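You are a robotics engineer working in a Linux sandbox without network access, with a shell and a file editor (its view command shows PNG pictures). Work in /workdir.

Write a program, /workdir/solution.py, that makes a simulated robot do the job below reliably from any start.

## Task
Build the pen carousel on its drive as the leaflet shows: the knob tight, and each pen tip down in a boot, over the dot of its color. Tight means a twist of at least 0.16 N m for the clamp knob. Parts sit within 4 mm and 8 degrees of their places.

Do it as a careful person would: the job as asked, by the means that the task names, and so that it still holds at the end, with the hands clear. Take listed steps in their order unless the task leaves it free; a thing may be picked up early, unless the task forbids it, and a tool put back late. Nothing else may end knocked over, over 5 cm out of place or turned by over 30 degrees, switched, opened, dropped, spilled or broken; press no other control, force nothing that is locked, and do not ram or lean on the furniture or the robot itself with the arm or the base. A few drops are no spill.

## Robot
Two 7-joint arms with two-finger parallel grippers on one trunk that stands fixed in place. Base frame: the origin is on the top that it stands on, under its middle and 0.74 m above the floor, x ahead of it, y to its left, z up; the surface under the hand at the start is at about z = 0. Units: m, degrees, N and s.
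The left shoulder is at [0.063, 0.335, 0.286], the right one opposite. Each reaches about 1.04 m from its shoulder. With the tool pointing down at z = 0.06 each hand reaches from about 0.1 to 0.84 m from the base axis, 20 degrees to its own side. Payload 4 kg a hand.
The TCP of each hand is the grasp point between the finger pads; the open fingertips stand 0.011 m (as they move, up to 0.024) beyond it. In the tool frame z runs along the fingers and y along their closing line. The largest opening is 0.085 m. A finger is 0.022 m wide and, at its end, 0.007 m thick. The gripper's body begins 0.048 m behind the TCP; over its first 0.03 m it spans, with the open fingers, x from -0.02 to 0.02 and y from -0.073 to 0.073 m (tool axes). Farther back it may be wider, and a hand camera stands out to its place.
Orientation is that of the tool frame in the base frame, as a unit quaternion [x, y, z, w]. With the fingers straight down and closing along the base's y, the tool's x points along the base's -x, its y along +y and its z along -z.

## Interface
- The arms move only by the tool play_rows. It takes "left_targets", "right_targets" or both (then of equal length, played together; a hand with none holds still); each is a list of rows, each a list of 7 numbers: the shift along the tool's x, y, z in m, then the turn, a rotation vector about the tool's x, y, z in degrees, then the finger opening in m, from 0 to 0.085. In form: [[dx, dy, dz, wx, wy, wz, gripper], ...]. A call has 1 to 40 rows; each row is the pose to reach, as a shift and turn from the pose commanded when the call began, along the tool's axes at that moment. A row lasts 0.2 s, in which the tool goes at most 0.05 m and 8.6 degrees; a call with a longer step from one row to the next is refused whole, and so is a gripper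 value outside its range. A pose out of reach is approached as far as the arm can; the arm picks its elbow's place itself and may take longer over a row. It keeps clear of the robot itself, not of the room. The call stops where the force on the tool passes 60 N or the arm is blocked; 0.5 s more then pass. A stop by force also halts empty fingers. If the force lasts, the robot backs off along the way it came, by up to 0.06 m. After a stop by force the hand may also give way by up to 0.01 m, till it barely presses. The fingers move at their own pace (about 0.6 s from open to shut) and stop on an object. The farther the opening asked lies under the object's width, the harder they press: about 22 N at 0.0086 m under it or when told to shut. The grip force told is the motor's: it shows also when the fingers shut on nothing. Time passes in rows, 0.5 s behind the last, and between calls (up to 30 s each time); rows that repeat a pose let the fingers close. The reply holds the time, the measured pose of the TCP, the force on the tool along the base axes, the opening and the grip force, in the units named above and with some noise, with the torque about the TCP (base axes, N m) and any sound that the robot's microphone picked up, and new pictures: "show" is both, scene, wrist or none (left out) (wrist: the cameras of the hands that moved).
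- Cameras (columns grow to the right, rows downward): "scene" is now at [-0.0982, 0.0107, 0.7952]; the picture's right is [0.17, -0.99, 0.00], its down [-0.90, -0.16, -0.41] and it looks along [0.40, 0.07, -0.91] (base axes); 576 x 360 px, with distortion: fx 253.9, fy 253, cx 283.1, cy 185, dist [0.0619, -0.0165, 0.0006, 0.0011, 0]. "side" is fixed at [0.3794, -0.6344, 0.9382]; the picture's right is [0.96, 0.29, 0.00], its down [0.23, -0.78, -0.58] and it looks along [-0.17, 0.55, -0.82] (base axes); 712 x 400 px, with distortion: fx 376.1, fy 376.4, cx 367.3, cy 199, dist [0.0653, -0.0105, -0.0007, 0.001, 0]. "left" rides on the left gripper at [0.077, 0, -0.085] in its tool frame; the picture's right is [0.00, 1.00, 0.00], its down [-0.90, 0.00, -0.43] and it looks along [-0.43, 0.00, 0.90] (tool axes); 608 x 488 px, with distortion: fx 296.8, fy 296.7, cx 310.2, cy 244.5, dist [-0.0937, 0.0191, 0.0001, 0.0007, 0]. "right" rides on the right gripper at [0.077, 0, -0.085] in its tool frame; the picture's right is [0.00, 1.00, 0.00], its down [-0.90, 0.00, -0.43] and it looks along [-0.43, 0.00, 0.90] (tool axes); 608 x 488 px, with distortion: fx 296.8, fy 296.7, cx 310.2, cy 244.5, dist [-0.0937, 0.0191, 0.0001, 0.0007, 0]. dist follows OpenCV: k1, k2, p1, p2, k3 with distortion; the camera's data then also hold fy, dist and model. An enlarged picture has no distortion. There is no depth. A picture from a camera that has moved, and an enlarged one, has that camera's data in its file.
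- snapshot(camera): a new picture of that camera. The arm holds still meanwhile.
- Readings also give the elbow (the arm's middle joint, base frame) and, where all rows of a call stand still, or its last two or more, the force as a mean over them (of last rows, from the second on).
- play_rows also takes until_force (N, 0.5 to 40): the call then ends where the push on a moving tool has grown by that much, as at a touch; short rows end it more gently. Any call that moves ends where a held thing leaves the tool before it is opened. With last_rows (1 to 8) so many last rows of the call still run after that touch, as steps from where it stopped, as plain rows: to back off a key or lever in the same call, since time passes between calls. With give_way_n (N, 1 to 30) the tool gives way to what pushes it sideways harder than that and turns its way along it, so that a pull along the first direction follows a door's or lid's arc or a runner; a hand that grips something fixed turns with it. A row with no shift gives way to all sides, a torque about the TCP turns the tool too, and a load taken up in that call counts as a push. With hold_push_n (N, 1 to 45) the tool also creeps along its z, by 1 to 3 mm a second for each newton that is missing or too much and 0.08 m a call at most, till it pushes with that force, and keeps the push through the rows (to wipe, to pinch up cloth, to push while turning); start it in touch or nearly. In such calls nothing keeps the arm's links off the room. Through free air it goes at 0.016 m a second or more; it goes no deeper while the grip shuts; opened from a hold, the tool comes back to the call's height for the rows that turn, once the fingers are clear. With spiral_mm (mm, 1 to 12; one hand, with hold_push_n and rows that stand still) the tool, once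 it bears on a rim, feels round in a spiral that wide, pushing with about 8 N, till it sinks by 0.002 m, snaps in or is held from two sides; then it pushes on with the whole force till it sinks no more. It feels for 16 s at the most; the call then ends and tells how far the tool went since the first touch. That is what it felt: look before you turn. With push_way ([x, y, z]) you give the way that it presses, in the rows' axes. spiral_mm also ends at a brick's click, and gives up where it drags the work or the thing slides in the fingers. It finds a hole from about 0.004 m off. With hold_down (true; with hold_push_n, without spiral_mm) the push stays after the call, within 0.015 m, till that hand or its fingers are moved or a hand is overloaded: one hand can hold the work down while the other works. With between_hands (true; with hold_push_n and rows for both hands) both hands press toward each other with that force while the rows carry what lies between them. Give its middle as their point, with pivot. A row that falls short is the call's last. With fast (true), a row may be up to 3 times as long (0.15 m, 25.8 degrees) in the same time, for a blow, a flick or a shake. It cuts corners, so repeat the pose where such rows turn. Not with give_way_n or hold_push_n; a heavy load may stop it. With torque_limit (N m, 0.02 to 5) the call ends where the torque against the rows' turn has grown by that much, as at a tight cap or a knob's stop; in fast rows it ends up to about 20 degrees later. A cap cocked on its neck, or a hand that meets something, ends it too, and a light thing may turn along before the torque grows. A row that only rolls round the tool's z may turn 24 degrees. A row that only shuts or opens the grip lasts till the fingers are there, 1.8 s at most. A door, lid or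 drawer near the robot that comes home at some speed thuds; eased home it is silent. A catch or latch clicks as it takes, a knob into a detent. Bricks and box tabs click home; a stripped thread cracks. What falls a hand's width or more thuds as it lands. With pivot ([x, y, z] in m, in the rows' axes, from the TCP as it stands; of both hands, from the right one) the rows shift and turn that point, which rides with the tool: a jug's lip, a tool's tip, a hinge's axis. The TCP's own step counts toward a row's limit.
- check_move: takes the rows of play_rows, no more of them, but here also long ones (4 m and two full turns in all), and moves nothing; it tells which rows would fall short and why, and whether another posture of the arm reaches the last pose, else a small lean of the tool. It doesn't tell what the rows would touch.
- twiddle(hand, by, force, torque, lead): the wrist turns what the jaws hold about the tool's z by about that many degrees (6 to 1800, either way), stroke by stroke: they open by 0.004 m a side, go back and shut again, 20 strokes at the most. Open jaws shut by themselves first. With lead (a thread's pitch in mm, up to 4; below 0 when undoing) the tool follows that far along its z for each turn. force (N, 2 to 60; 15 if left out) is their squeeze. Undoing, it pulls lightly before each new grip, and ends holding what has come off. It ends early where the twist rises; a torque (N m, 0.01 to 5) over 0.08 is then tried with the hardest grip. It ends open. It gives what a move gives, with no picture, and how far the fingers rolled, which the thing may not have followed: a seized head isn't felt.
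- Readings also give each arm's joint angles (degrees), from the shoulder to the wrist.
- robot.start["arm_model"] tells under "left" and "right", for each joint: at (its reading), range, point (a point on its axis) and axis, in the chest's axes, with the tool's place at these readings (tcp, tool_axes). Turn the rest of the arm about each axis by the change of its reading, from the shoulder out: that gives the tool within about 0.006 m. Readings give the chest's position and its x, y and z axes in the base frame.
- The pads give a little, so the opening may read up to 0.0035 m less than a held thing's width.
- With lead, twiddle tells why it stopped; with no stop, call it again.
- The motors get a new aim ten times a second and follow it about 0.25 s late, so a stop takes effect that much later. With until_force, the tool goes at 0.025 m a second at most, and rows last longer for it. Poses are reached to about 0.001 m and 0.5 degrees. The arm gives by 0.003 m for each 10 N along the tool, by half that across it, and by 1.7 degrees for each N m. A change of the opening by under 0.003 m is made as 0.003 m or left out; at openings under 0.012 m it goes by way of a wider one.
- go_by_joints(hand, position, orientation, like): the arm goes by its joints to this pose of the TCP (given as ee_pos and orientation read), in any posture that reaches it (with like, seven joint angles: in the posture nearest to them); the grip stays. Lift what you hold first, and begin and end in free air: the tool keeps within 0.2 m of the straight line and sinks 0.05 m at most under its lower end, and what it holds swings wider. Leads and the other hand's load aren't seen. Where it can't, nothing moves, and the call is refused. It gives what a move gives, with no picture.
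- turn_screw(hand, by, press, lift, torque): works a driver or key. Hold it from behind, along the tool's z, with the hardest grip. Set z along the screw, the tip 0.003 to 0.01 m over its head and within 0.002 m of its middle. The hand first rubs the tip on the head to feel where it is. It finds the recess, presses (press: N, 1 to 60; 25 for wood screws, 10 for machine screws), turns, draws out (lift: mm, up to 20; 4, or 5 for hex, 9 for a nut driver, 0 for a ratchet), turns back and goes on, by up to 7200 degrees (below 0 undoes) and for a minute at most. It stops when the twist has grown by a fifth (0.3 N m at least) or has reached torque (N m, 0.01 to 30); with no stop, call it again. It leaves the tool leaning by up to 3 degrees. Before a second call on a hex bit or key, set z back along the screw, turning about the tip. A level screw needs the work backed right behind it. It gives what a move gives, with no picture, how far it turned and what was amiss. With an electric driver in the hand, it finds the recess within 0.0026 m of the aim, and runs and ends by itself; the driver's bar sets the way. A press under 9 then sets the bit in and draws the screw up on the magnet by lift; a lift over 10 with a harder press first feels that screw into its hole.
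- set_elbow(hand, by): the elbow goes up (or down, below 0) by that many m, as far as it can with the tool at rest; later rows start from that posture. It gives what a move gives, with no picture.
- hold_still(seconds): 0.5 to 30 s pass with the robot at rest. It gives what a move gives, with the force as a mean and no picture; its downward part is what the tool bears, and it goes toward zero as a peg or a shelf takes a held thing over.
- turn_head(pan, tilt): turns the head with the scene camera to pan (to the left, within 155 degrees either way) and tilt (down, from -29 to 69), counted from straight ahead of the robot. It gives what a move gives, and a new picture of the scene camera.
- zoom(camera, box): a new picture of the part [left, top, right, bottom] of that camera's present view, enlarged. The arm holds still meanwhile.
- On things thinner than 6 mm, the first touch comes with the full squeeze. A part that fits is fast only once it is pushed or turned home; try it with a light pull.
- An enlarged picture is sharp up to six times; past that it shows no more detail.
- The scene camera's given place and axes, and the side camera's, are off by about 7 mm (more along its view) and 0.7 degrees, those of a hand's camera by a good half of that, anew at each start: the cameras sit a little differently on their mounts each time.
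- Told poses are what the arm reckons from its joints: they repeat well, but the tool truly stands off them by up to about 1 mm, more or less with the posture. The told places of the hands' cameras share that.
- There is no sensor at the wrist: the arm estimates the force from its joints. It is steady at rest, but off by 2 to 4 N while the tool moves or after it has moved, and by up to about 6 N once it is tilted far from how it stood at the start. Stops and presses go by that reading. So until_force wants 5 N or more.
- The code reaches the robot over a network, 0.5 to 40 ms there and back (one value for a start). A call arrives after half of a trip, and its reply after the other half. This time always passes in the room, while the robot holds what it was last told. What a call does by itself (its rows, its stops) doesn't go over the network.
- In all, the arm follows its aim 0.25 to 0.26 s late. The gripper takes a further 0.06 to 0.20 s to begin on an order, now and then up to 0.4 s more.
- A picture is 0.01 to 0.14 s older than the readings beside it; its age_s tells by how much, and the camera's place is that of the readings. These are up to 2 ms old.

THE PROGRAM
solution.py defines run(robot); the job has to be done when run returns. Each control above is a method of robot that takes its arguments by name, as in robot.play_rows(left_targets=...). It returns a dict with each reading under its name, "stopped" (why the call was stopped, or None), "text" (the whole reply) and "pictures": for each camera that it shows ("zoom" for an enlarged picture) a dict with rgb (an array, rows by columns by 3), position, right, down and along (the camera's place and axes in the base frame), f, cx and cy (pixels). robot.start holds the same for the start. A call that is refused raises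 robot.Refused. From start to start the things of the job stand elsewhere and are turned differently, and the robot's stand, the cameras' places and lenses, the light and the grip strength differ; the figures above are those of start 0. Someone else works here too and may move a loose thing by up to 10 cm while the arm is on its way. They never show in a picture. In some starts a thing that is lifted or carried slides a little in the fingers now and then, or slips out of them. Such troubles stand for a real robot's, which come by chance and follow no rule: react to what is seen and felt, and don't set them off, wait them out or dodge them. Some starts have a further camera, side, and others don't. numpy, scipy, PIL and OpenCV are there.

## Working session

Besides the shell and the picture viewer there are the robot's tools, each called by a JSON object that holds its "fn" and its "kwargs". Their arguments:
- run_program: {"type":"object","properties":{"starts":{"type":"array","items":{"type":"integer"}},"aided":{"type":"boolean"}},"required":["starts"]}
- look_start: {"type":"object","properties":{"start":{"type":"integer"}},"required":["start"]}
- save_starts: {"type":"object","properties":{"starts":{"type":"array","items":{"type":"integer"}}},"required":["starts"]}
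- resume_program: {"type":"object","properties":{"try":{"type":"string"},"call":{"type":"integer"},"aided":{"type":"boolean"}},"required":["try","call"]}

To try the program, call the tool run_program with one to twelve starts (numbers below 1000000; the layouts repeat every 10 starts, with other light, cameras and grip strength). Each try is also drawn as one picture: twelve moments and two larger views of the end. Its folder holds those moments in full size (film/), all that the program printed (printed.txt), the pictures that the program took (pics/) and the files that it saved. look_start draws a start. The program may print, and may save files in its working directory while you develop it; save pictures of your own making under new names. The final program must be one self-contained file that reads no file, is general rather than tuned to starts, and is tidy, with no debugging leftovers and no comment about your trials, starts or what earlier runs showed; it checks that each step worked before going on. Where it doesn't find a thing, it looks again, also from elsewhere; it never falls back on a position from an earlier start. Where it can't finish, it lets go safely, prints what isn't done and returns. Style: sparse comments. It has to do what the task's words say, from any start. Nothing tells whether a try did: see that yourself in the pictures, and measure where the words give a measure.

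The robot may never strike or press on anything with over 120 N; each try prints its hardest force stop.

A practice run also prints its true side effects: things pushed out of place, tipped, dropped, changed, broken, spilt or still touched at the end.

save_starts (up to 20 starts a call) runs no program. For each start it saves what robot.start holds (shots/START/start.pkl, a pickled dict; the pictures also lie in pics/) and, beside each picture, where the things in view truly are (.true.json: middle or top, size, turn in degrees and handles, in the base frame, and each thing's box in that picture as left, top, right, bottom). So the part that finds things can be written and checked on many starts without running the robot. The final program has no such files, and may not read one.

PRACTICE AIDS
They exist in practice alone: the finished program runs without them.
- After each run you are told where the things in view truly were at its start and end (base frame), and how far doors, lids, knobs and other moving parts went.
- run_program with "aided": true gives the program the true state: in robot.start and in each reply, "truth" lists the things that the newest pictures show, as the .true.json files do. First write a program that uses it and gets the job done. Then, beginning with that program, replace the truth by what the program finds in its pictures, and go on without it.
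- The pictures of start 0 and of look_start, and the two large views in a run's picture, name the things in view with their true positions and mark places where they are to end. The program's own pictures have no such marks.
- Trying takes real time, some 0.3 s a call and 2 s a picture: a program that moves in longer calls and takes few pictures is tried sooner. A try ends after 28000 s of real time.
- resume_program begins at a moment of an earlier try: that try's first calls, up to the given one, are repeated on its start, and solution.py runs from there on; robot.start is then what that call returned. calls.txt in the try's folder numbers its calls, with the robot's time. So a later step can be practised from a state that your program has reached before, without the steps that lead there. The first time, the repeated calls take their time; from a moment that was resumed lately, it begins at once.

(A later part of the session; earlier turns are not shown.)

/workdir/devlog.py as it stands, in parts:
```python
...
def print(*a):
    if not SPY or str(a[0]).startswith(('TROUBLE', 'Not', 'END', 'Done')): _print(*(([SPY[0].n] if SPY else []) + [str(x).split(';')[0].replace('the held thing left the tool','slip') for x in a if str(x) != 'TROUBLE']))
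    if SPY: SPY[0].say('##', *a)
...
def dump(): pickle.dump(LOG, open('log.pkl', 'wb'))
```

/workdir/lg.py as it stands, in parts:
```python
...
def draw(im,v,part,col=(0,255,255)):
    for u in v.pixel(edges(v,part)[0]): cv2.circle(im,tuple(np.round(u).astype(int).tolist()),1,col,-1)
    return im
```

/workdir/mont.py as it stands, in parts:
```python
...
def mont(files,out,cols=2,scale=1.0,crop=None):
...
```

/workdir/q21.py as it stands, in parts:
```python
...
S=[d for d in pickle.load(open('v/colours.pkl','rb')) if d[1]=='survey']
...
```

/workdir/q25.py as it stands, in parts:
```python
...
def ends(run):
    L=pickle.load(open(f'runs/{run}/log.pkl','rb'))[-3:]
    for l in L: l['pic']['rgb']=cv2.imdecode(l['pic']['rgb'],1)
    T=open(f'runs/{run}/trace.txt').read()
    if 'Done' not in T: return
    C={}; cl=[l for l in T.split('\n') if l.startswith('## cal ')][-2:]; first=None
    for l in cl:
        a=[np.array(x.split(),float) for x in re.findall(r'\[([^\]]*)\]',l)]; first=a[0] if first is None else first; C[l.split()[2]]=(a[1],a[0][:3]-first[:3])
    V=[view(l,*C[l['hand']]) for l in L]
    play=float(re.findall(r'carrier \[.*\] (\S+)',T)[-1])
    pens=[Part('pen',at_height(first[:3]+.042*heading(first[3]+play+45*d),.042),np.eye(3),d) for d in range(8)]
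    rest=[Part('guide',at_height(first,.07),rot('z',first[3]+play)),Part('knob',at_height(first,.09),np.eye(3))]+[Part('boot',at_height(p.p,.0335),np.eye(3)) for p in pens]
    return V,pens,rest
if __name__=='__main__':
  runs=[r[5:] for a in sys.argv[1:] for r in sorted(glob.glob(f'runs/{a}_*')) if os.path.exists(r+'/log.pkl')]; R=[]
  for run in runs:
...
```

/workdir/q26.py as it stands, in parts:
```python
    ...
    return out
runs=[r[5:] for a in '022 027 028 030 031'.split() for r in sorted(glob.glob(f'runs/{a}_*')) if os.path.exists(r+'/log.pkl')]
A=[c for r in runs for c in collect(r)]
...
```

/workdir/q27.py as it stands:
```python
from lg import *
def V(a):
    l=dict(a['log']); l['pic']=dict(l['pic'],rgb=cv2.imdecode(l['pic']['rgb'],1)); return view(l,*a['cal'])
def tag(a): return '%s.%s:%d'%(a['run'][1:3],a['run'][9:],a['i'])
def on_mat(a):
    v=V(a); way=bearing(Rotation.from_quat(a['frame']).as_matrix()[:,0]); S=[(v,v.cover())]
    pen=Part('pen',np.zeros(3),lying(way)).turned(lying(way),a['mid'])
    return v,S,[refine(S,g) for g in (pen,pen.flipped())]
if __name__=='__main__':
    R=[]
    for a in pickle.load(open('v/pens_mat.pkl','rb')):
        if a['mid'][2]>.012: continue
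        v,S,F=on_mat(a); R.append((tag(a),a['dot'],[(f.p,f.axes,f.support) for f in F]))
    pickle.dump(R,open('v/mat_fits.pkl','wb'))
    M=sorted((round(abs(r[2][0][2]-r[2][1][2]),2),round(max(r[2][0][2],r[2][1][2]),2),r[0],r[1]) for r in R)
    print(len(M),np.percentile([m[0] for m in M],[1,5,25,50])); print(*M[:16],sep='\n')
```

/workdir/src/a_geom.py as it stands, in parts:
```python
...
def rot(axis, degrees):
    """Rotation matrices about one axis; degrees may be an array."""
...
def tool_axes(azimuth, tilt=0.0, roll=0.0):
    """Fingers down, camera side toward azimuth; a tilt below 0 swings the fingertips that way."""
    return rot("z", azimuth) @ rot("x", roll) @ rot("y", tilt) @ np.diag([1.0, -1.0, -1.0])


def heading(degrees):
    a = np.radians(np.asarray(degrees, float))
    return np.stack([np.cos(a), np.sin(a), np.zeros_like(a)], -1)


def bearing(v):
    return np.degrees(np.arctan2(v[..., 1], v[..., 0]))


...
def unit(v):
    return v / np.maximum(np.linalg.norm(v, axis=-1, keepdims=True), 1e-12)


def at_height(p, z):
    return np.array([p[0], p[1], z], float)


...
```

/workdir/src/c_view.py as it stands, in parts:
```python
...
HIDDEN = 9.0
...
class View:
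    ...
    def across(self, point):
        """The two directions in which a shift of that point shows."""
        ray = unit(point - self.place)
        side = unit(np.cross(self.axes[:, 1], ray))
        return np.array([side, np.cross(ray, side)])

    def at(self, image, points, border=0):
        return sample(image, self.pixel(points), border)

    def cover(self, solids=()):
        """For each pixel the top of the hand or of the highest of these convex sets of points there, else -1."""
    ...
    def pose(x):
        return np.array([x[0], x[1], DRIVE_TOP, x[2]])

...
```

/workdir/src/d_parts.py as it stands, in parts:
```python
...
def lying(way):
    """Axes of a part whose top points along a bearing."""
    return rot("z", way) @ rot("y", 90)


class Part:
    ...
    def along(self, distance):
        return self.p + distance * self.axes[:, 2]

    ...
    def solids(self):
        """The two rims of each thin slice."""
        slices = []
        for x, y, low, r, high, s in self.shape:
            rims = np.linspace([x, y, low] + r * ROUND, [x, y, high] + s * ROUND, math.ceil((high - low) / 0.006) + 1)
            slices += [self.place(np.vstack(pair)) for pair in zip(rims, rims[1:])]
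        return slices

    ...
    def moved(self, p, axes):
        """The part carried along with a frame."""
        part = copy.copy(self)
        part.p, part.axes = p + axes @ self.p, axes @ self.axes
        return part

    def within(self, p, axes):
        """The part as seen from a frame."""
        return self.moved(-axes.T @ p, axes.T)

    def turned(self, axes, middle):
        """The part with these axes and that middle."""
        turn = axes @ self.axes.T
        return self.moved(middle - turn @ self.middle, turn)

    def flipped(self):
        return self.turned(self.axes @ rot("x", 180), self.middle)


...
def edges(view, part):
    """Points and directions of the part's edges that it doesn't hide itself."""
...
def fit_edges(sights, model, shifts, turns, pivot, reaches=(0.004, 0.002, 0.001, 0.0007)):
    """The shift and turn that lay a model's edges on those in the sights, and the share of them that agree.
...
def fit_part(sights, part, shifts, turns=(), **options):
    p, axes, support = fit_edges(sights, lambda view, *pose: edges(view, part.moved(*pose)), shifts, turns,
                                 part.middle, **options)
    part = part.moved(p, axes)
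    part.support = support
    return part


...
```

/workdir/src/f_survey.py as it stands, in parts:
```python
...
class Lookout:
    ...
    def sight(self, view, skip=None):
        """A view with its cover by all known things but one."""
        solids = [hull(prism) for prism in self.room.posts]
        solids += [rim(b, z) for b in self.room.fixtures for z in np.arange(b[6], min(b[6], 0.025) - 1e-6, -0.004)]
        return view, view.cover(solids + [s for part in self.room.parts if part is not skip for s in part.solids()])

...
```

```bash
cd /workdir && cat > q28.py <<'E'
from q27 import *
def in_hand(a):
    v=V(a); t=a['tilt']; az=bearing(Rotation.from_quat(a['frame']).as_matrix()[:,0]); ax=tool_axes(az,-t)
    way=az+180*(t>0); pen=Part('pen',np.zeros(3),lying(way)).turned(lying(way),a['mid'])
    load=pen.within(a['grip']-a['cal'][1],ax); load.p[1]-=load.along(.044)[1]
    p,axes=pose(a['log'],a['cal'][1]); return v,load.moved(p,axes),p,axes
def fit(S,part,axes):
    v=S[0][0]; ray,closing=unit(part.middle-v.place),axes[:,1]; across=np.cross(closing,ray)
    f=fit_part(S,part,[closing,across],[ray])
    f=fit_part(S,f,[closing,across],[closing,ray],reaches=(.002,.001,.0007,.0005))
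    return fit_part(S,f,np.eye(3),[closing,ray],reaches=(.001,.0007,.0005,.0005))
def pitched(part,p,axes,deg):
    c=part.along(.047); R=Rotation.from_rotvec(axes[:,1]*deg,degrees=True).as_matrix(); return part.moved(c-R@c,R)
if __name__=='__main__':
    R=[]
    for a in pickle.load(open('v/pens_hand.pkl','rb')):
        if a['mid'][2]>.012 or abs(a['tilt'])<25: continue
        v,part,p,axes=in_hand(a); S=[(v,v.cover())]
        F=[fit(S,pitched(part,p,axes,d),axes) for d in (0,-12,12,-24,24)]; G=fit(S,part.flipped(),axes)
        ang=lambda f:round(float(np.degrees(np.cross(part.axes[:,2],f.axes[:,2])@axes[:,1])))
        b=max(F,key=lambda f:f.support)
        R.append((tag(a),a['dot'],a['tilt'],round(F[0].support,2),ang(F[0]),round(b.support,2),ang(b),round(float(np.linalg.norm(b.p-F[0].p))*1e3,1),round(G.support,2)))
    pickle.dump(R,open('v/hand_fits.pkl','wb')); print(len(R),np.percentile([r[3]-r[8] for r in R],[1,5,25,50]))
    print('tag dot tilt sup ang best ang dtip flipped'); print(*sorted(R,key=lambda r:r[5]-r[8])[:16],sep='\n'); print(); print(*sorted(R,key=lambda r:r[3]-r[5])[:14],sep='\n')
E
time python3 q28.py
```

```text
408 [-0.3093 -0.12    0.13    0.19  ]
tag dot tilt sup ang best ang dtip flipped
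('28.110:92', 7, -45.0, 0.52, 1, 0.6, 6, 5.1, 0.91)
('31.125:149', 3, 57.0, 0.59, 8, 0.69, 22, 8.6, 0.92)
('31.125:147', 3, 57.0, 0.53, -3, 0.66, 11, 6.8, 0.89)
('31.125:140', 3, 57.0, 0.66, 2, 0.72, 7, 7.1, 0.94)
('31.125:142', 3, 57.0, 0.61, 0, 0.71, 22, 15.5, 0.92)
('30.22:268', 2, -45.0, 0.61, 1, 0.67, 14, 11.7, 0.82)
('30.24:158', 2, -35.0, 0.56, 1, 0.61, 12, 13.1, 0.75)
('31.125:145', 3, 57.0, 0.57, 2, 0.67, 13, 8.2, 0.78)
('27.93:75', 0, -45.0, 0.72, 1, 0.78, -11, 10.6, 0.86)
('27.98:94', 7, -45.0, 0.49, 1, 0.72, 13, 11.7, 0.79)
('27.95:85', 7, -35.0, 0.75, 3, 0.75, 3, 0.0, 0.78)
('28.109:116', 0, -45.0, 0.62, 1, 0.81, 13, 11.8, 0.84)
('27.99:100', 3, -45.0, 0.89, 4, 0.89, 4, 0.0, 0.91)
('31.121:92', 0, -45.0, 0.67, 2, 0.79, 14, 10.3, 0.8)
('27.84:87', 7, -35.0, 0.75, 1, 0.75, 1, 0.0, 0.75)
('28.110:94', 7, -45.0, 0.62, 1, 0.78, 14, 10.2, 0.78)

('30.27:168', 2, -45.0, 0.29, -2, 0.69, 8, 6.6, 0.67)
('31.120:114', 3, 35.0, 0.43, -1, 0.83, -24, 20.7, 0.44)
('28.110:104', 6, -45.0, 0.54, 5, 0.88, 10, 3.5, 0.74)
('27.95:119', 5, 57.0, 0.48, 4, 0.81, -9, 12.9, 0.44)
('31.125:90', 0, 35.0, 0.53, -7, 0.85, -20, 13.6, 0.44)
('28.105:88', 7, -35.0, 0.54, 0, 0.85, 15, 14.3, 0.69)
('30.39:128', 1, 57.0, 0.58, -4, 0.88, -9, 1.4, 0.73)
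('30.39:139', 6, -35.0, 0.54, 3, 0.84, 11, 7.4, 0.62)
('27.92:83', 7, -35.0, 0.53, 2, 0.81, 14, 10.7, 0.74)
('31.125:121', 4, 35.0, 0.57, 5, 0.85, -16, 21.0, 0.53)
('30.27:144', 7, -35.0, 0.67, -1, 0.94, 14, 16.0, 0.82)
('31.125:105', 7, 35.0, 0.63, 1, 0.89, -15, 9.5, 0.62)
('31.127:94', 7, -35.0, 0.58, -2, 0.84, 12, 13.9, 0.76)
('31.127:92', 7, -35.0, 0.58, 1, 0.82, 13, 9.9, 0.7)
real	1m18.092s
user	1m16.932s
sys	0m1.100s
```

```bash
cd /workdir && cat > q29.py <<'E'
from q28 import *
A={tag(a):a for a in pickle.load(open('v/pens_hand.pkl','rb'))}; ims=[]
for t in sys.argv[1:]:
    a=A[t]; v,part,p,axes=in_hand(a); S=[(v,v.cover())]; im=bgr(v,.7); im[S[0][1]>5]//=2
    draw(im,v,part,(255,0,255)); b=max((fit(S,pitched(part,p,axes,d),axes) for d in (0,-12,12,-24,24)),key=lambda f:f.support); draw(im,v,b)
    cv2.putText(im,t,(5,25),0,.8,(0,255,255),2); ims.append(cv2.resize(im,(400,321),interpolation=cv2.INTER_AREA)); print(t,a['line'][10:60])
mont(ims,'v/a.png',4)
E
python3 q29.py 28.110:92 30.22:268 27.98:94 31.121:92 31.120:114 31.125:121 30.27:144 27.95:119
```

```text
28.110:92  pen [-0.646   0.5256 -0.456 ] 0.79 [-3.9275  2.02
30.22:268  pen [ 0.3574 -0.2067  0.2405] 0.89 [-0.1391 -0.05
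27.98:94  pen [-1.0203  1.4451 -0.7348] 0.85 [-0.6969  2.35
31.121:92  pen [ 0.3042 -0.894   0.2134] 0.81 [-0.5799 -0.56
31.120:114  pen [-0.696  -0.2291 -0.3993] 0.42 [ 1.5009  1.99
31.125:121  pen [-0.7145  0.4343 -0.4314] 0.64 [-1.1359 -1.94
30.27:144  pen [1.0048 0.8786 0.7981] 0.88 [ 3.2063  1.8932 
27.95:119  pen [-0.6081  0.7382 -0.397 ] 0.80 [ 0.5544 -0.81
```

View /workdir/v/a.png

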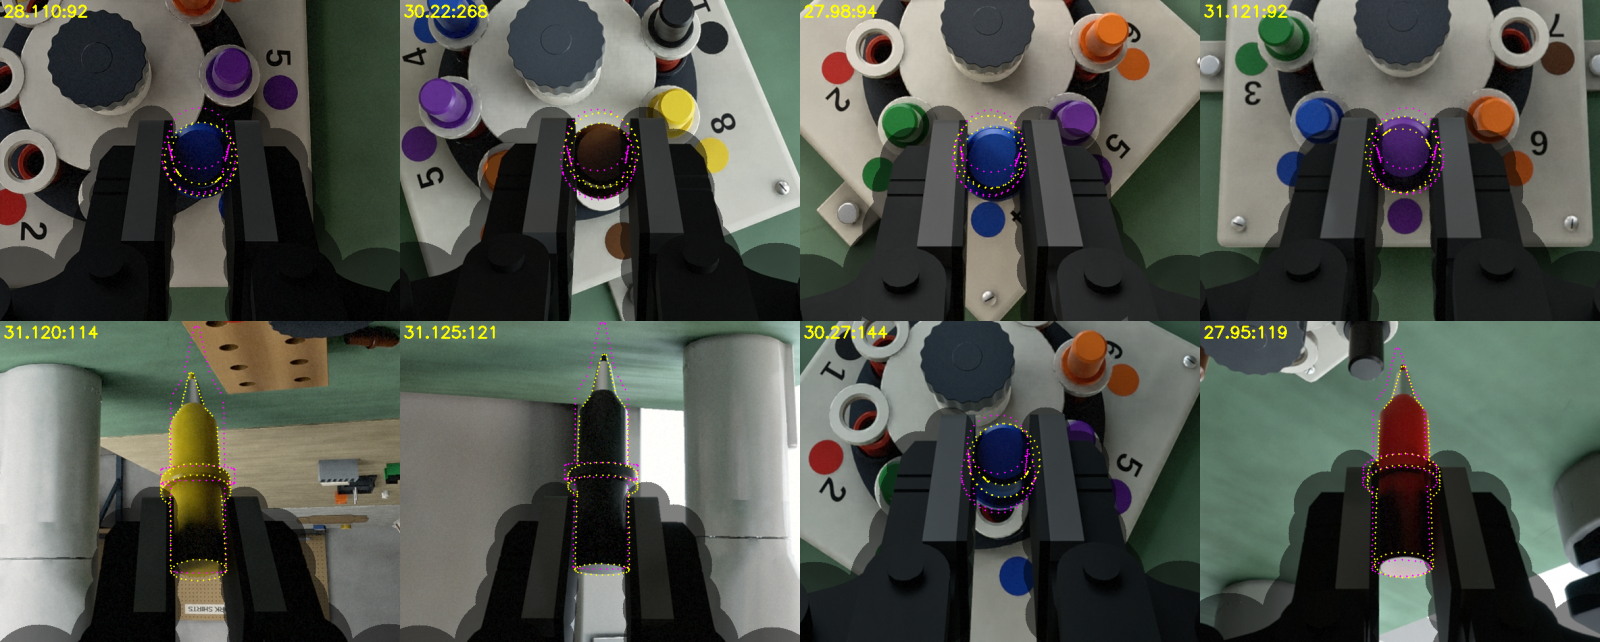

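```bash
cd /workdir && python3 - <<'E'
import pickle,numpy as np
R=[r for r in pickle.load(open('/workdir/v/hand_fits.pkl','rb')) if r[2]>0]
print(len(R),np.percentile([r[5] for r in R],[0,1,3,10,50])); print([(r[0],r[5],r[8]) for r in sorted(R,key=lambda r:r[5]-r[8])[:14]])
E
cat > q30.py <<'E'
from q27 import *
def seated(a):
    v=V(a); d=a['drive']; at=lambda k:d[:3]+.042*heading(d[3]+a['play']+45*k)
    pen=Part('pen',at_height(at(a['dot']),.042),np.eye(3),a['dot'])
    rest=[Part('guide',at_height(d,.07),rot('z',d[3]+a['play'])),Part('knob',at_height(d,.09),np.eye(3))]+[Part('boot',at_height(at(k),.0335),np.eye(3)) for k in range(8)]
    return v,pen,[(v,v.cover([s for o in rest for s in o.solids()]))]
if __name__=='__main__':
    R=[]
    for a in pickle.load(open('v/pens_seat.pkl','rb')):
        v,pen,S=seated(a); F=[fit_part(S,g,v.across(pen.middle),reaches=(.003,.0015,.0007)).support for g in (pen,pen.flipped())]
        R.append((round(F[0]-F[1],2),round(F[0],2),tag(a),a['dot'],int(a['tilt'])))
    for s in (1,-1):
        Q=sorted(r for r in R if r[4]*s>0); print(len(Q),np.percentile([r[0] for r in Q],[5,50]),Q[:10])
E
time python3 q30.py
```

```text
325 [0.58   0.67   0.7172 0.78   0.87  ]
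[('31.125:149', 0.69, 0.92), ('31.125:147', 0.66, 0.89), ('31.125:140', 0.72, 0.94), ('31.125:142', 0.71, 0.92), ('31.125:145', 0.67, 0.78), ('31.126:105', 0.78, 0.73), ('22.87:124', 0.85, 0.77), ('28.106:103', 0.87, 0.79), ('30.39:178', 0.83, 0.75), ('30.27:162', 0.78, 0.7), ('28.107:124', 0.89, 0.8), ('22.89:101', 0.97, 0.87), ('27.84:73', 0.78, 0.68), ('27.84:106', 0.74, 0.64)]
275 [0.067 0.13 ] [(-0.18, 0.66, '31.125:151', 3, 57), (0.03, 0.86, '30.36:149', 4, 45), (0.04, 0.4, '31.125:123', 4, 35), (0.04, 0.77, '31.121:101', 2, 45), (0.05, 0.8, '28.102:104', 6, 45), (0.05, 0.81, '27.97:87', 6, 45), (0.05, 0.83, '22.86:104', 2, 45), (0.05, 0.83, '28.105:99', 1, 45), (0.05, 0.85, '27.91:124', 4, 45), (0.06, 0.81, '28.104:118', 4, 35)]
66 [0.055 0.13 ] [(-0.05, 0.5, '28.105:90', 7, -35), (-0.04, 0.85, '30.25:146', 1, -45), (0.05, 0.87, '27.99:94', 6, -45), (0.05, 0.9, '27.92:77', 0, -45), (0.07, 0.89, '30.21:159', 0, -45), (0.07, 0.96, '30.36:159', 3, -35), (0.08, 0.95, '28.110:96', 7, -45), (0.09, 0.9, '30.24:146', 0, -43), (0.09, 0.93, '30.24:152', 1, -45), (0.09, 0.94, '22.80:94', 7, -35)]
real	0m15.579s
user	0m14.751s
sys	0m0.869s
```

```bash
cd /workdir && cat > q31.py <<'E'
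from q28 import *
from q30 import seated
from q25 import ends
def nib(sight,pen,lim=.0135,reaches=(.002,.001)):
    points,ways=edges(sight[0],pen); k=(points-pen.p)@pen.axes[:,2]<lim
    n=int((sight[0].at(sight[1],points[k][None],HIDDEN)[0]<points[k,2]+.0015).sum()) if k.any() else 0
    return fit_edges([sight],lambda _,p,axes:(points[k]+p,ways[k]),sight[0].across(pen.p),[],pen.p,reaches)[2],n
both=lambda S,pen:[[nib(s,g) for g in (pen,pen.flipped())] for s in S]
if __name__=='__main__':
  R=[]
  if sys.argv[1]=='a':
    F={r[0]:r[2] for r in pickle.load(open('v/mat_fits.pkl','rb'))}
    for a in pickle.load(open('v/pens_mat.pkl','rb')):
        if tag(a) not in F: continue
        v=V(a); f=sorted(F[tag(a)],key=lambda f:-f[2]); S=[(v,v.cover())]
        R.append(('mat',tag(a),a['dot'],both(S,Part('pen',*f[0][:2])),f[0][2]-f[1][2])); R.append(('matflip',tag(a),a['dot'],[b[::-1] for b in both(S,Part('pen',*f[1][:2]))],f[0][2]-f[1][2]))
    for a in pickle.load(open('v/pens_seat.pkl','rb')):
        v,pen,S=seated(a); f=fit_part(S,pen,v.across(pen.middle),reaches=(.003,.0015,.0007)); R.append(('seat',tag(a),a['dot'],both(S,f),f.support))
    for a in pickle.load(open('v/pens_hand.pkl','rb')):
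        if a['mid'][2]>.012 or abs(a['tilt'])<25: continue
        v,part,p,axes=in_hand(a); S=[(v,v.cover())]; f=fit(S,part,axes)
        if f.support<.78 and a['tilt']>0: f=max([f]+[fit(S,pitched(part,p,axes,d),axes) for d in (-12,12,-24,24)],key=lambda f:f.support)
        R.append(('hand',tag(a),a['dot'],both(S,f),f.support))
  else:
    import os
    for run in [r[5:] for a in '022 027 028 030 031'.split() for r in sorted(glob.glob(f'runs/{a}_*')) if os.path.exists(r+'/log.pkl')]:
        e=ends(run)
        if not e: continue
        W,pens,rest=e
        for p in pens:
            S=[(v,v.cover([s for o in pens+rest if o is not p for s in o.solids()])) for v in W]; f=fit_part(S,p,np.eye(3)); R.append(('review',run[1:3]+'.'+run[9:],p.dot,both(S,f),f.support))
  pickle.dump(R,open(f'v/nib_{sys.argv[1]}.pkl','wb'))
E
(timeout 550 python3 q31.py a > v/o1.txt 2>&1 & timeout 550 python3 q31.py b > v/o2.txt 2>&1; wait); cat v/o1.txt v/o2.txt; cat > q32.py <<'E'
import pickle,numpy as np
R=pickle.load(open('v/nib_a.pkl','rb'))+pickle.load(open('v/nib_b.pkl','rb'))
for kind in ('mat','matflip','hand','seat','review'):
    Q=[r for r in R if r[0]==kind]; X=np.array([b for r in Q for b in r[3]])
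    print(kind,len(Q),'own',np.percentile(X[X[:,0,0]>0,0,0],[1,5,50]).round(2) if (X[:,0,0]>0).any() else '',int((X[:,0,0]>0).sum()),'other',np.percentile(X[X[:,1,0]>0,1,0],[50,90,95,99]).round(2),int((X[:,1,0]>0).sum()))
    v=lambda r:sum((a[0]-.7)*(a[0]>0)-(b[0]-.7)*(b[0]>0) for a,b in r[3])
    print('   ',*['%.2f %s/%d'%(v(r),r[1],r[2]) for r in sorted(Q,key=v)[:12]],sep=' | ')
E
python3 q32.py
```

```text
mat 737 own [0.27 0.69 0.93] 687 other [0.24 0.49 0.56 0.8 ] 732
    | -0.59 30.24:143/0 | -0.58 28.117:134/2 | -0.27 31.125:113/1 | -0.25 30.27:131/0 | -0.23 31.121:91/0 | -0.22 30.27:120/1 | -0.21 30.24:149/1 | -0.17 22.80:115/6 | -0.13 27.97:134/1 | -0.12 28.110:103/6 | -0.11 30.25:134/7 | -0.09 27.97:137/1
matflip 737 own [0.26 0.65 0.93] 686 other [0.24 0.51 0.6  0.76] 732
    | -0.57 30.24:143/0 | -0.49 27.98:93/7 | -0.32 28.117:134/2 | -0.17 28.109:113/0 | -0.16 30.27:120/1 | -0.16 31.121:91/0 | -0.15 30.27:131/0 | -0.15 30.24:149/1 | -0.13 30.22:263/2 | -0.12 31.125:113/1 | -0.09 31.127:99/1 | -0.08 28.108:87/7
hand 408 own [0.56 0.74 0.93] 325 other [0.47 0.79 0.86 0.92] 407
    | -0.49 31.125:147/3 | -0.35 31.125:142/3 | -0.34 31.125:145/3 | -0.27 30.22:217/7 | -0.26 27.98:94/7 | -0.25 31.127:86/6 | -0.22 27.92:75/0 | -0.22 27.92:73/0 | -0.21 27.93:75/0 | -0.21 31.125:140/3 | -0.21 31.124:124/2 | -0.21 22.80:92/7
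seat 342 own  0 other [0.37 0.6  0.65 0.8 ] 342
    | -0.28 30.25:146/1 | -0.19 22.80:118/6 | -0.18 28.110:106/6 | -0.10 30.27:134/0 | -0.10 31.125:116/1 | -0.08 27.95:106/2 | -0.05 31.127:96/7 | -0.04 31.120:105/6 | -0.02 27.96:126/4 | -0.01 30.36:159/3 | -0.00 31.125:151/3 | 0.01 30.24:152/1
review 320 own  0 other [0.26 0.56 0.64 0.73] 827
    | -0.39 30.25/1 | -0.32 31.125/3 | 0.38 30.22/0 | 0.38 27.95/1 | 0.45 28.108/2 | 0.47 27.91/4 | 0.47 30.22/4 | 0.49 31.127/5 | 0.49 31.120/2 | 0.50 22.87/2 | 0.51 28.102/3 | 0.51 31.122/5
```

```bash
cd /workdir && ls src && wc -l src/* && cat src/d_parts.py
```

```text
a_geom.py
b_room.py
c_view.py
d_parts.py
e_arm.py
f_survey.py
g_plan.py
h_job.py
   115 src/a_geom.py
    89 src/b_room.py
   205 src/c_view.py
   370 src/d_parts.py
   226 src/e_arm.py
   286 src/f_survey.py
   250 src/g_plan.py
   402 src/h_job.py
  1943 total


SOCKETS = 42 * heading(45 * np.arange(8))[:, :2]
# A part is made of frusta (x, y, low, low radius, high, high radius) in mm, from the middle of its bottom.
SHAPES = {name: np.array(frusta) / 1000 for name, frusta in {
    "wheel": [(0, 0, 0, 55, 4, 55), (0, 0, 4, 14, 24, 14)] + [(x, y, 4, 10.5, 12, 10.5) for x, y in SOCKETS],
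    "boot": [(0, 0, 0, 7.6, 18.7, 7.9)],
    "sleeve": [(0, 0, 0, 12.5, 17, 12.5)],
    "guide": [(0, 0, 0, 33, 4, 33), (0, 0, 4, 14, 20, 14)] + [(x, y, 0, 11, 5, 11) for x, y in SOCKETS],
    "knob": [(0, 0, 0, 7.5, 12, 7.5), (0, 0, 12, 14.6, 24, 14.6)],
    "pen": [(0, 0, 0, 0.6, 11.7, 3.1), (0, 0, 11.7, 3.1, 16.7, 6), (0, 0, 16.7, 6, 33, 6), (0, 0, 33, 8.2, 36, 8.2),
            (0, 0, 36, 6, 55, 6)]}.items()}
# Further sharp rims (x, y, height, radius) in mm.
RIMS = {"boot": [(0, 0, 17.7, 4.8)], "sleeve": [(0, 0, 17, 8.9)], "guide": [(x, y, 5, 7.3) for x, y in SOCKETS]}
TINTS = {kind: unit(np.array(tint)) for kind, tint in {
    "wheel": (-0.1, 0.4, 1, 0), "boot": (1, -0.12, 0, 0), "sleeve": (0, 0, 0.3, 1), "guide": (0, 0, 0, 1),
    "knob": (-0.1, 0.4, 1, 0)}.items()}
ROUND = heading(np.arange(0, 360, 7.5))
COLLAR, UNSURE = 0.0345, 0.35


def lying(way):
    """Axes of a part whose top points along a bearing."""
    return rot("z", way) @ rot("y", 90)


class Part:
    def __init__(self, kind, p, axes, dot=None):
        self.kind, self.p, self.axes, self.dot = kind, np.array(p, float), axes, dot
        self.shape = SHAPES[kind]
        self.height, self.radius = self.shape[:, 4].max(), self.shape[:, 3].max()
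        self.large = kind in ("wheel", "guide")
        self.score, self.support, self.fitted, self.unlike = 1.0, 0.0, False, np.zeros(8)

    def along(self, distance):
        return self.p + distance * self.axes[:, 2]

    @property
    def middle(self):
        """The middle of the part; of a pen, that of its coloured barrel."""
        return self.along(COLLAR if self.kind == "pen" else self.height / 2)

    def place(self, points):
        return self.p + points @ self.axes.T

    def solids(self):
        """The two rims of each thin slice."""
        slices = []
        for x, y, low, r, high, s in self.shape:
            rims = np.linspace([x, y, low] + r * ROUND, [x, y, high] + s * ROUND, math.ceil((high - low) / 0.006) + 1)
            slices += [self.place(np.vstack(pair)) for pair in zip(rims, rims[1:])]
        return slices

    def blocks(self):
        flat = math.hypot(*self.axes[:2, 2])
        prisms = []
        for x, y, low, r, high, s in self.shape:
            a, b = self.place(np.array([[x, y, low], [x, y, high]]))
            radius = max(r, s) if flat < 0.7 else (r + s) / 2
            top = max(a[2], b[2]) + radius * flat
            half, rounding = (apart(a, b) / 2, radius * (flat > 0.7)), radius * (flat <= 0.7)
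            prisms.append(block((a + b) / 2, top, rounding, half, bearing(b - a)))
        return prisms

    def balls(self):
        balls = [(x, y, z, max(r, s)) for x, y, low, r, high, s in self.shape if r < 0.03
                 for z in np.linspace(low, high, 5)[1::2]]
        return np.column_stack([self.place(np.array(balls)[:, :3]), np.array(balls)[:, 3]])

    def core(self, share=0.6):
        """Points within the part's coloured body, at that share of its radius."""
        return self.place(np.array([[x, y, z] + share * min(r, s) * way
                                    for x, y, low, r, high, s in self.shape if r > 0.001
                                    for z in np.linspace(low + 0.001, high - 0.001, int((high - low) / 0.006) + 1)
                                    for way in ROUND[::8]]))

    def overlaps(self, other):
        return apart(self.middle, other.middle) < 0.11 and any(
            (outside(prism, b.core()) <= 0).any() for a, b in ((self, other), (other, self)) for prism in a.blocks())

    def moved(self, p, axes):
        """The part carried along with a frame."""
        part = copy.copy(self)
        part.p, part.axes = p + axes @ self.p, axes @ self.axes
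        return part

    def within(self, p, axes):
        """The part as seen from a frame."""
        return self.moved(-axes.T @ p, axes.T)

    def turned(self, axes, middle):
        """The part with these axes and that middle."""
        turn = axes @ self.axes.T
        return self.moved(middle - turn @ self.middle, turn)

    def flipped(self):
        return self.turned(self.axes @ rot("x", 180), self.middle)


def ring(radius, near, far, count=16, centre=(0, 0)):
    """Template points (x, y, height on the near side, height on the far side) in mm."""
    return [(centre[0] + x, centre[1] + y, near, far) for x, y, _ in radius * heading(np.arange(count) * 360 / count)]


def strip(xs, ys, z):
    return [(x, y, z, z) for x in xs for y in ys]


# Kind, its points of one colour, those round them, and turns to try.
TEMPLATES = [
    ("wheel", ring(50, 2, 4) + ring(28, 4, 4, 8), ring(61, 0, 4, 24), [0]),
    ("guide", ring(28, 4, 4) + [p for c in SOCKETS for p in ring(8.7, 5, 5, 4, c)],
     ring(57, 0, 5, 24) + ring(42, 2, 2, 8), np.arange(0, 45, 5)),
    ("pen", strip(np.linspace(-11, 25, 10), (-3.5, 0, 3.5), 8.5) + strip([7], (-6.5, 6.5), 8.5),
     strip((-15, -9, -3, 1, 14, 20, 25), (-9.5, 9.5), 8.5) + strip((-24, -19, 31, 33), (-4, 0, 4), 8.5),
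     np.arange(0, 360, 12)),
    ("knob", ring(12, 11, 24) + ring(6, 24, 24, 6), ring(18.5, 6, 24), [0]),
    ("sleeve", ring(10.7, 17, 17), ring(15.5, 0, 17) + ring(5, 17, 17, 8), [0]),
    ("boot", ring(6.3, 3, 19, 8) + ring(6.7, 19, 19, 8), ring(11, 0, 19), [0])]


def template_points(view, centres, points, turn):
    points = np.array(points) / 1000
    offsets = points[:, :2] @ rot("z", turn)[:2, :2].T
    far = (centres[:, :2] - view.place[:2]) @ offsets.T > 0
    heights = np.where(far, points[:, 3], points[:, 2])
    return centres[:, None] + np.dstack([np.broadcast_to(offsets, far.shape + (2,)), heights])


def match(view, seen, centres, kind, inner, outer, turn):
    """How well the template fits at each centre: one colour within, and others, mostly mat, round it."""
    pixels = [view.pixel(template_points(view, centres, points, turn)) for points in (inner, outer)]
    shown = [sample(seen, where) for where in pixels]
    tints = [sample(view.maps.tint, where) for where in pixels]
    own = unit((tints[0] * shown[0][..., None]).sum(1))
    within, around = [(np.clip(np.einsum("ijk,ik->ij", t, own), 0, 1) * s).sum(1) / (s.sum(1) + 1e-6)
                      for t, s in zip(tints, shown)]
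    on_mat = (sample(view.maps.mat, pixels[1]) * shown[1]).sum(1) / (shown[1].sum(1) + 1e-6)
    hidden = 0.4 * (1 - shown[0].mean(1)) + 0.15 * (1 - shown[1].mean(1))
    score = within - around - hidden - 2 * np.maximum(0.45 - on_mat, 0)
    if kind == "pen":
        tip = view.pixel(template_points(view, centres, strip((-23, -20.5, -18), [0], 7), turn))
        metal = np.maximum(1 - sample(view.maps.mat, tip), 0.6 * (1 - sample(seen, tip)))
        return score - 0.25 * (1 - metal.mean(1))
    return score - 2 * np.maximum(0.8 - own @ TINTS[kind], 0)


def detect(view, cover, prisms, kinds=SHAPES):
    """Possible parts in their usual poses on the mat, outside these blocks."""
    seen = (cover < 0).astype(np.float32)
    points = patch(view.ground(view.size / 2, 0), min(0.28, 150 / view.focal), 0.0015)
    free = np.all([outside(prism, points) > 0.002 for prism in prisms], 0)
    solid = view.at((1 - view.maps.mat) * seen, points + 0.008 * UP)
    bulk = ndimage.uniform_filter(solid, 31)
    near = ndimage.binary_closing(solid > 0.5, iterations=7) & (bulk < 0.85)
    lattice = np.indices(solid.shape)
    found = []
    for kind, inner, outer, turns in TEMPLATES:
        model = Part(kind, [-0.0275, 0, 0.0082], lying(0)) if kind == "pen" else Part(kind, np.zeros(3), np.eye(3))
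        if model.large:
            wide = (bulk > 0.75) & (ndimage.uniform_filter(solid, 85) < 0.85)
            cells = np.argwhere(free & wide & (lattice % 2 == 0).all(0))
        else:
            cells = np.argwhere(free & near & ((lattice.sum(0) % 2 == 0) | (len(turns) == 1)))
        if kind not in kinds or not len(cells):
            continue
        centres = points[tuple(cells.T)]
        scores = np.array([match(view, seen, centres, kind, inner, outer, turn) for turn in turns])
        best = scores.max(0)
        while best.max() > 0.62:
            i = best.argmax()
            found.append(model.moved(centres[i], rot("z", turns[scores[:, i].argmax()])))
            found[-1].score = best[i]
            best[np.linalg.norm(centres - centres[i], axis=1) < 1.3 * model.radius] = 0
    return found


def edges(view, part):
    """Points and directions of the part's edges that it doesn't hide itself."""
    eye = part.axes.T @ (view.place - part.p)
    points, ways, owners = [], [], []

    def add(places, directions, owner):
        points.append(places)
        ways.append(np.broadcast_to(directions, places.shape))
        owners.extend([owner] * len(places))

    def add_rim(x, y, z, radius, owner):
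        angles = np.linspace(0, 360, int(min(radius, 0.03) * 4000) + 4, endpoint=False)
        add([x, y, z] + radius * heading(angles), heading(angles + 90), owner)

    for i, (x, y, low, r, high, s) in enumerate(part.shape):
        add_rim(x, y, low, r, i)
        add_rim(x, y, high, s, i)
        toward = eye - [x, y, low]
        level_with_eye = r + (s - r) / (high - low) * toward[2]
        spread = math.degrees(math.acos(np.clip(level_with_eye / math.hypot(*toward[:2]), -1, 1)))
        for way in heading(bearing(toward) + np.array([-spread, spread])) if spread > 45 else []:
            a, b = [x, y, low] + r * way, [x, y, high] + s * way
            add(np.linspace(a, b, int((high - low) / 0.0012) + 2)[1:-1], unit(b - a), i)
    if eye[2] > abs(eye[0]) + abs(eye[1]):
        for x, y, z, radius in np.reshape(RIMS.get(part.kind, []), (-1, 4)) / 1000:
            add_rim(x, y, z, radius, -1)
    for angle in (0, 90, 180, 270) if part.large else []:
        side = heading(angle + 90)
        add(part.height * UP + 0.00615 * heading(angle) + np.linspace(-0.005, 0.005, 9)[:, None] * side, side, -1)
    points, ways, owners = np.vstack(points), np.vstack(ways), np.array(owners)
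    steps = np.array([0, 0.5, 1, 2, 4, 7, 11, 16, 22, 30]) / 1000
    rays = points[:, None] + unit(eye - points)[:, None] * steps[:, None]
    hidden = np.zeros(len(points), bool)
    for i, (x, y, low, r, high, s) in enumerate(part.shape):
        z = rays[..., 2]
        radius = r + (s - r) * np.clip((z - low) / (high - low), 0, 1)
        depth = np.minimum(radius - np.hypot(rays[..., 0] - x, rays[..., 1] - y), np.minimum(z - low, high - z))
        hidden |= (owners >= 0) & ((depth > 0.0001).any(1) | ((depth[:, 0] > -0.0001) & (owners != i)))
    return part.place(points[~hidden]), ways[~hidden] @ part.axes.T


def edge_profiles(view, cover, points, ways, steps):
    """The points that show, their normals in the picture, and the edge strength at these steps along them."""
    if len(points):
        shown = view.at(cover, points[None], HIDDEN)[0] < points[:, 2] + 0.0015
        points, ways = points[shown], ways[shown]
    if len(points) < 12:
        return points, None, None
    pixels = view.pixel(points)
    tangents = unit(view.pixel(points + 1e-4 * ways) - pixels)
    normals = tangents[:, ::-1] * [1, -1]
    lines = pixels[:, None] + normals[:, None] * steps[:, None]
    slope = sum(sample(view.soft, lines + (normals + k * tangents)[:, None])
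                - sample(view.soft, lines + (k * tangents - normals)[:, None]) for k in (-1.5, 0, 1.5))
    clear = sample(cover, lines, HIDDEN) < points[:, 2:] + 0.0015
    return points, normals, np.linalg.norm(slope, axis=-1) / 3 * clear


def fit_edges(sights, model, shifts, turns, pivot, reaches=(0.004, 0.002, 0.001, 0.0007)):
    """The shift and turn that lay a model's edges on those in the sights, and the share of them that agree.

    A sight is a view with its cover; model gives the edges for a view, shift and turn."""
    p, axes, support = np.zeros(3), np.eye(3), 0.0
    scales = [view.focal / view.depth(pivot) for view, _ in sights]
    pixel = 1 / np.mean(scales)
    for reach in np.maximum(reaches, 3 * pixel):
        steps, centre = np.linspace(-reach, reach, 33), p + axes @ pivot
        slopes, strength = [], []
        for (view, cover), scale in zip(sights, scales):
            points, normals, profiles = edge_profiles(view, cover, *model(view, p, axes), steps * scale)
            if profiles is not None:
                motions = [np.broadcast_to(v, points.shape) for v in shifts]
                motions += [np.cross(w, points - centre) for w in turns]
                moves = view.pixel(points + 1e-4 * np.array(motions)) - view.pixel(points)
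                slopes.append((moves * normals).sum(2).T / (1e-4 * scale))
                strength.append(profiles)
        if not slopes:
            return p, axes, 0.0
        slopes, strength = np.vstack(slopes), np.vstack(strength)
        peaks = (strength >= ndimage.maximum_filter1d(strength, 3, axis=1)) * strength ** 2 / (strength ** 2 + 16)
        peaks[:, [0, -1]] = 0
        x, stiff = np.zeros(slopes.shape[1]), np.diag([0.01] * len(shifts) + [2e-5] * len(turns))
        for width in reach * np.array([0.7, 0.5, 0.35, 0.25, 0.2, 0.2]):
            weights = peaks * np.exp(-0.5 * ((steps - (slopes @ x)[:, None]) / max(width, 0.8 * pixel)) ** 2)
            weights /= weights.sum(1, keepdims=True) + 0.1
            x = np.linalg.solve(slopes.T * weights.sum(1) @ slopes + stiff, slopes.T @ weights @ steps)
        turn = Rotation.from_rotvec(x[len(shifts):] @ np.reshape(turns, (-1, 3))).as_matrix()
        p, axes = centre + x[:len(shifts)] @ np.array(shifts) + turn @ (p - centre), turn @ axes
        near = np.abs(steps - (slopes @ x)[:, None]) < max(0.0005, 1.1 * pixel)
        support = float((peaks * near).max(1).mean())
    return p, axes, support


def fit_part(sights, part, shifts, turns=(), **options):
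    p, axes, support = fit_edges(sights, lambda view, *pose: edges(view, part.moved(*pose)), shifts, turns,
                                 part.middle, **options)
    part = part.moved(p, axes)
    part.support = support
    return part


def turned_to_fit(view, cover, part):
    """A wheel or guide turned so that its sockets and its square hole lie on those in the picture."""
    def strength(angle):
        points, ways = edges(view, Part(part.kind, part.p, part.axes @ rot("z", angle)))
        off_axis = np.abs(np.linalg.norm(np.cross(points - part.p, part.axes[:, 2]), axis=1) - 0.042) < 0.0112
        profiles = edge_profiles(view, cover, points[off_axis], ways[off_axis], np.linspace(-1.5, 1.5, 7))[2]
        return 0 if profiles is None else np.minimum(profiles.max(1), 6).mean()

    angle = max(np.arange(0, 45, 1.5), key=strength)
    round_hole = [part.place(part.height * UP + 0.0072 * heading(angle + a + np.arange(0, 360, 90))) for a in (0, 45)]
    flats, corners = [view.at(view.rgb, points[None]).mean() for points in round_hole]
    return part.turned(part.axes @ rot("z", angle + 45 * (flats < corners)), part.middle)


def refine(sights, part):
    """A resting part, shifted and turned level until it fits its edges."""
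    level = np.eye(3)[:2]
    if abs(part.axes[2, 2]) < 0.9:
        return fit_part(sights, part, level, [UP, unit(np.cross(UP, part.axes[:, 2]))] if part.kind == "pen" else [UP])
    if not part.large:
        return fit_part(sights, part, level)
    part = turned_to_fit(*sights[0], fit_part(sights, part, level, reaches=(0.004, 0.002)))
    return fit_part(sights, part, level, [UP], reaches=(0.002, 0.001, 0.0007))


def openness(sights, boot):
    """Above 0 where the boot's top shows a hole or its bottom shows none, below 0 for the reverse."""
    votes = 0.0
    for view, _ in sights:
        facing = unit(view.place - boot.middle) @ boot.axes[:, 2]
        end = boot.height * (facing > 0) * UP
        hole, wall = [np.median(view.at(view.rgb, boot.place(end + r * ROUND)[None])[..., 0]) + 3
                      for r in (0.0025, 0.0062)]
        votes += facing ** 3 * np.clip(4 * (0.75 - hole / wall), -1, 1)
    return votes


def unlike_dots(sights, pen):
    """How unlike the pen's barrel is to each dot."""
    unlike = []
    for view, cover in sights:
        aside = unit(np.cross(pen.axes[:, 2], view.place - pen.middle))
        points = pen.along(np.linspace(0.019, 0.052, 24)[:, None])[:, None] + np.outer([-0.003, 0, 0.003], aside)
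        shown = view.at(cover, points, HIDDEN) < points[..., 2]
        if shown.any():
            unlike.append(mismatch(np.median(view.at(view.maps.relative, points)[shown], 0), view.palette.dots))
    return np.mean(unlike or [np.ones(8)], 0)


def locate(sights, likeness, part, spot, guesses):
    """A part near a spot, however it lies, from views of several sides with their maps of its colour; or None."""
    step, bulk = 0.002, 0.4 * part.radius
    grid = patch(at_height(spot, 0), 0.085, step)[:, :, None] + np.arange(-0.01, 0.125, step)[:, None] * UP
    volume = np.mean([np.where(view.at(cover, grid, HIDDEN) > grid[..., 2] + 0.002, UNSURE, view.at(like, grid))
                      for (view, cover), like in zip(sights, likeness)], 0) * (grid[..., 2] >= 0)

    def agreement(points):
        cells = np.round((points - grid[0, 0, 0]) / step).astype(int)
        return volume.ravel()[np.ravel_multi_index(np.moveaxis(cells, -1, 0), volume.shape, "clip")].mean(-1)

    centres = grid.reshape(-1, 3)[np.argsort(-ndimage.gaussian_filter(volume, bulk / step).ravel())[:750:3]]
    frames = rot("z", 137.508 * np.arange(400)) @ rot("y", np.degrees(np.arccos(np.linspace(1, -1, 400))))
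    skin = (part.core(0.85) - part.middle) @ part.axes
    scores = np.array([agreement(centres[:, None] + skin @ frame.T) for frame in frames])
    guesses = list(guesses)
    for _ in range(8 if part.large else 20):
        i, j = np.unravel_index(scores.argmax(), scores.shape)
        guesses.append(part.turned(frames[i], centres[j]))
        near = np.linalg.norm(centres - centres[j], axis=1) < 2.5 * bulk
        scores[np.ix_(frames[:, :, 2] @ frames[i, :, 2] > 0.92, near)] = 0
    fits = []
    for guess in guesses:
        guess = fit_part(sights, guess, np.eye(3), guess.axes.T[:2], reaches=(0.005, 0.003, 0.002))
        guess = turned_to_fit(*sights[0], guess) if part.large else guess
        fits.append(fit_part(sights, guess, np.eye(3), guess.axes.T[:2 + part.large], reaches=(0.002, 0.001, 0.0007)))
        fits[-1].score = agreement(fits[-1].core(0.85))
    best = max(fits, key=lambda fit: fit.support + fit.score)
    print("   locate", part.kind, best.middle, best.axes[:, 2].round(2), "support %.2f colour %.2f" % (best.support, best.score), "open %.2f" % openness(sights, best))  # DEV
    if best.support < 0.5 or best.score < 0.58:
        return None
    wrong_way = {"boot": openness(sights, best) < 0, "sleeve": best.axes[2, 2] < 0}.get(part.kind)
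    return best.flipped() if wrong_way else best


def pick_out(candidates):
    """The best candidates that don't overlap; a large part outweighs the small ones that it explains."""
    bonus = {"wheel": 0.3, "guide": 0.3, "pen": 0.12, "knob": 0.1}
    parts = []
    for part in sorted(candidates, key=lambda c: -c.score - bonus.get(c.kind, 0)):
        if not any(part.overlaps(other) for other in parts):
            parts.append(part)
    return parts
```

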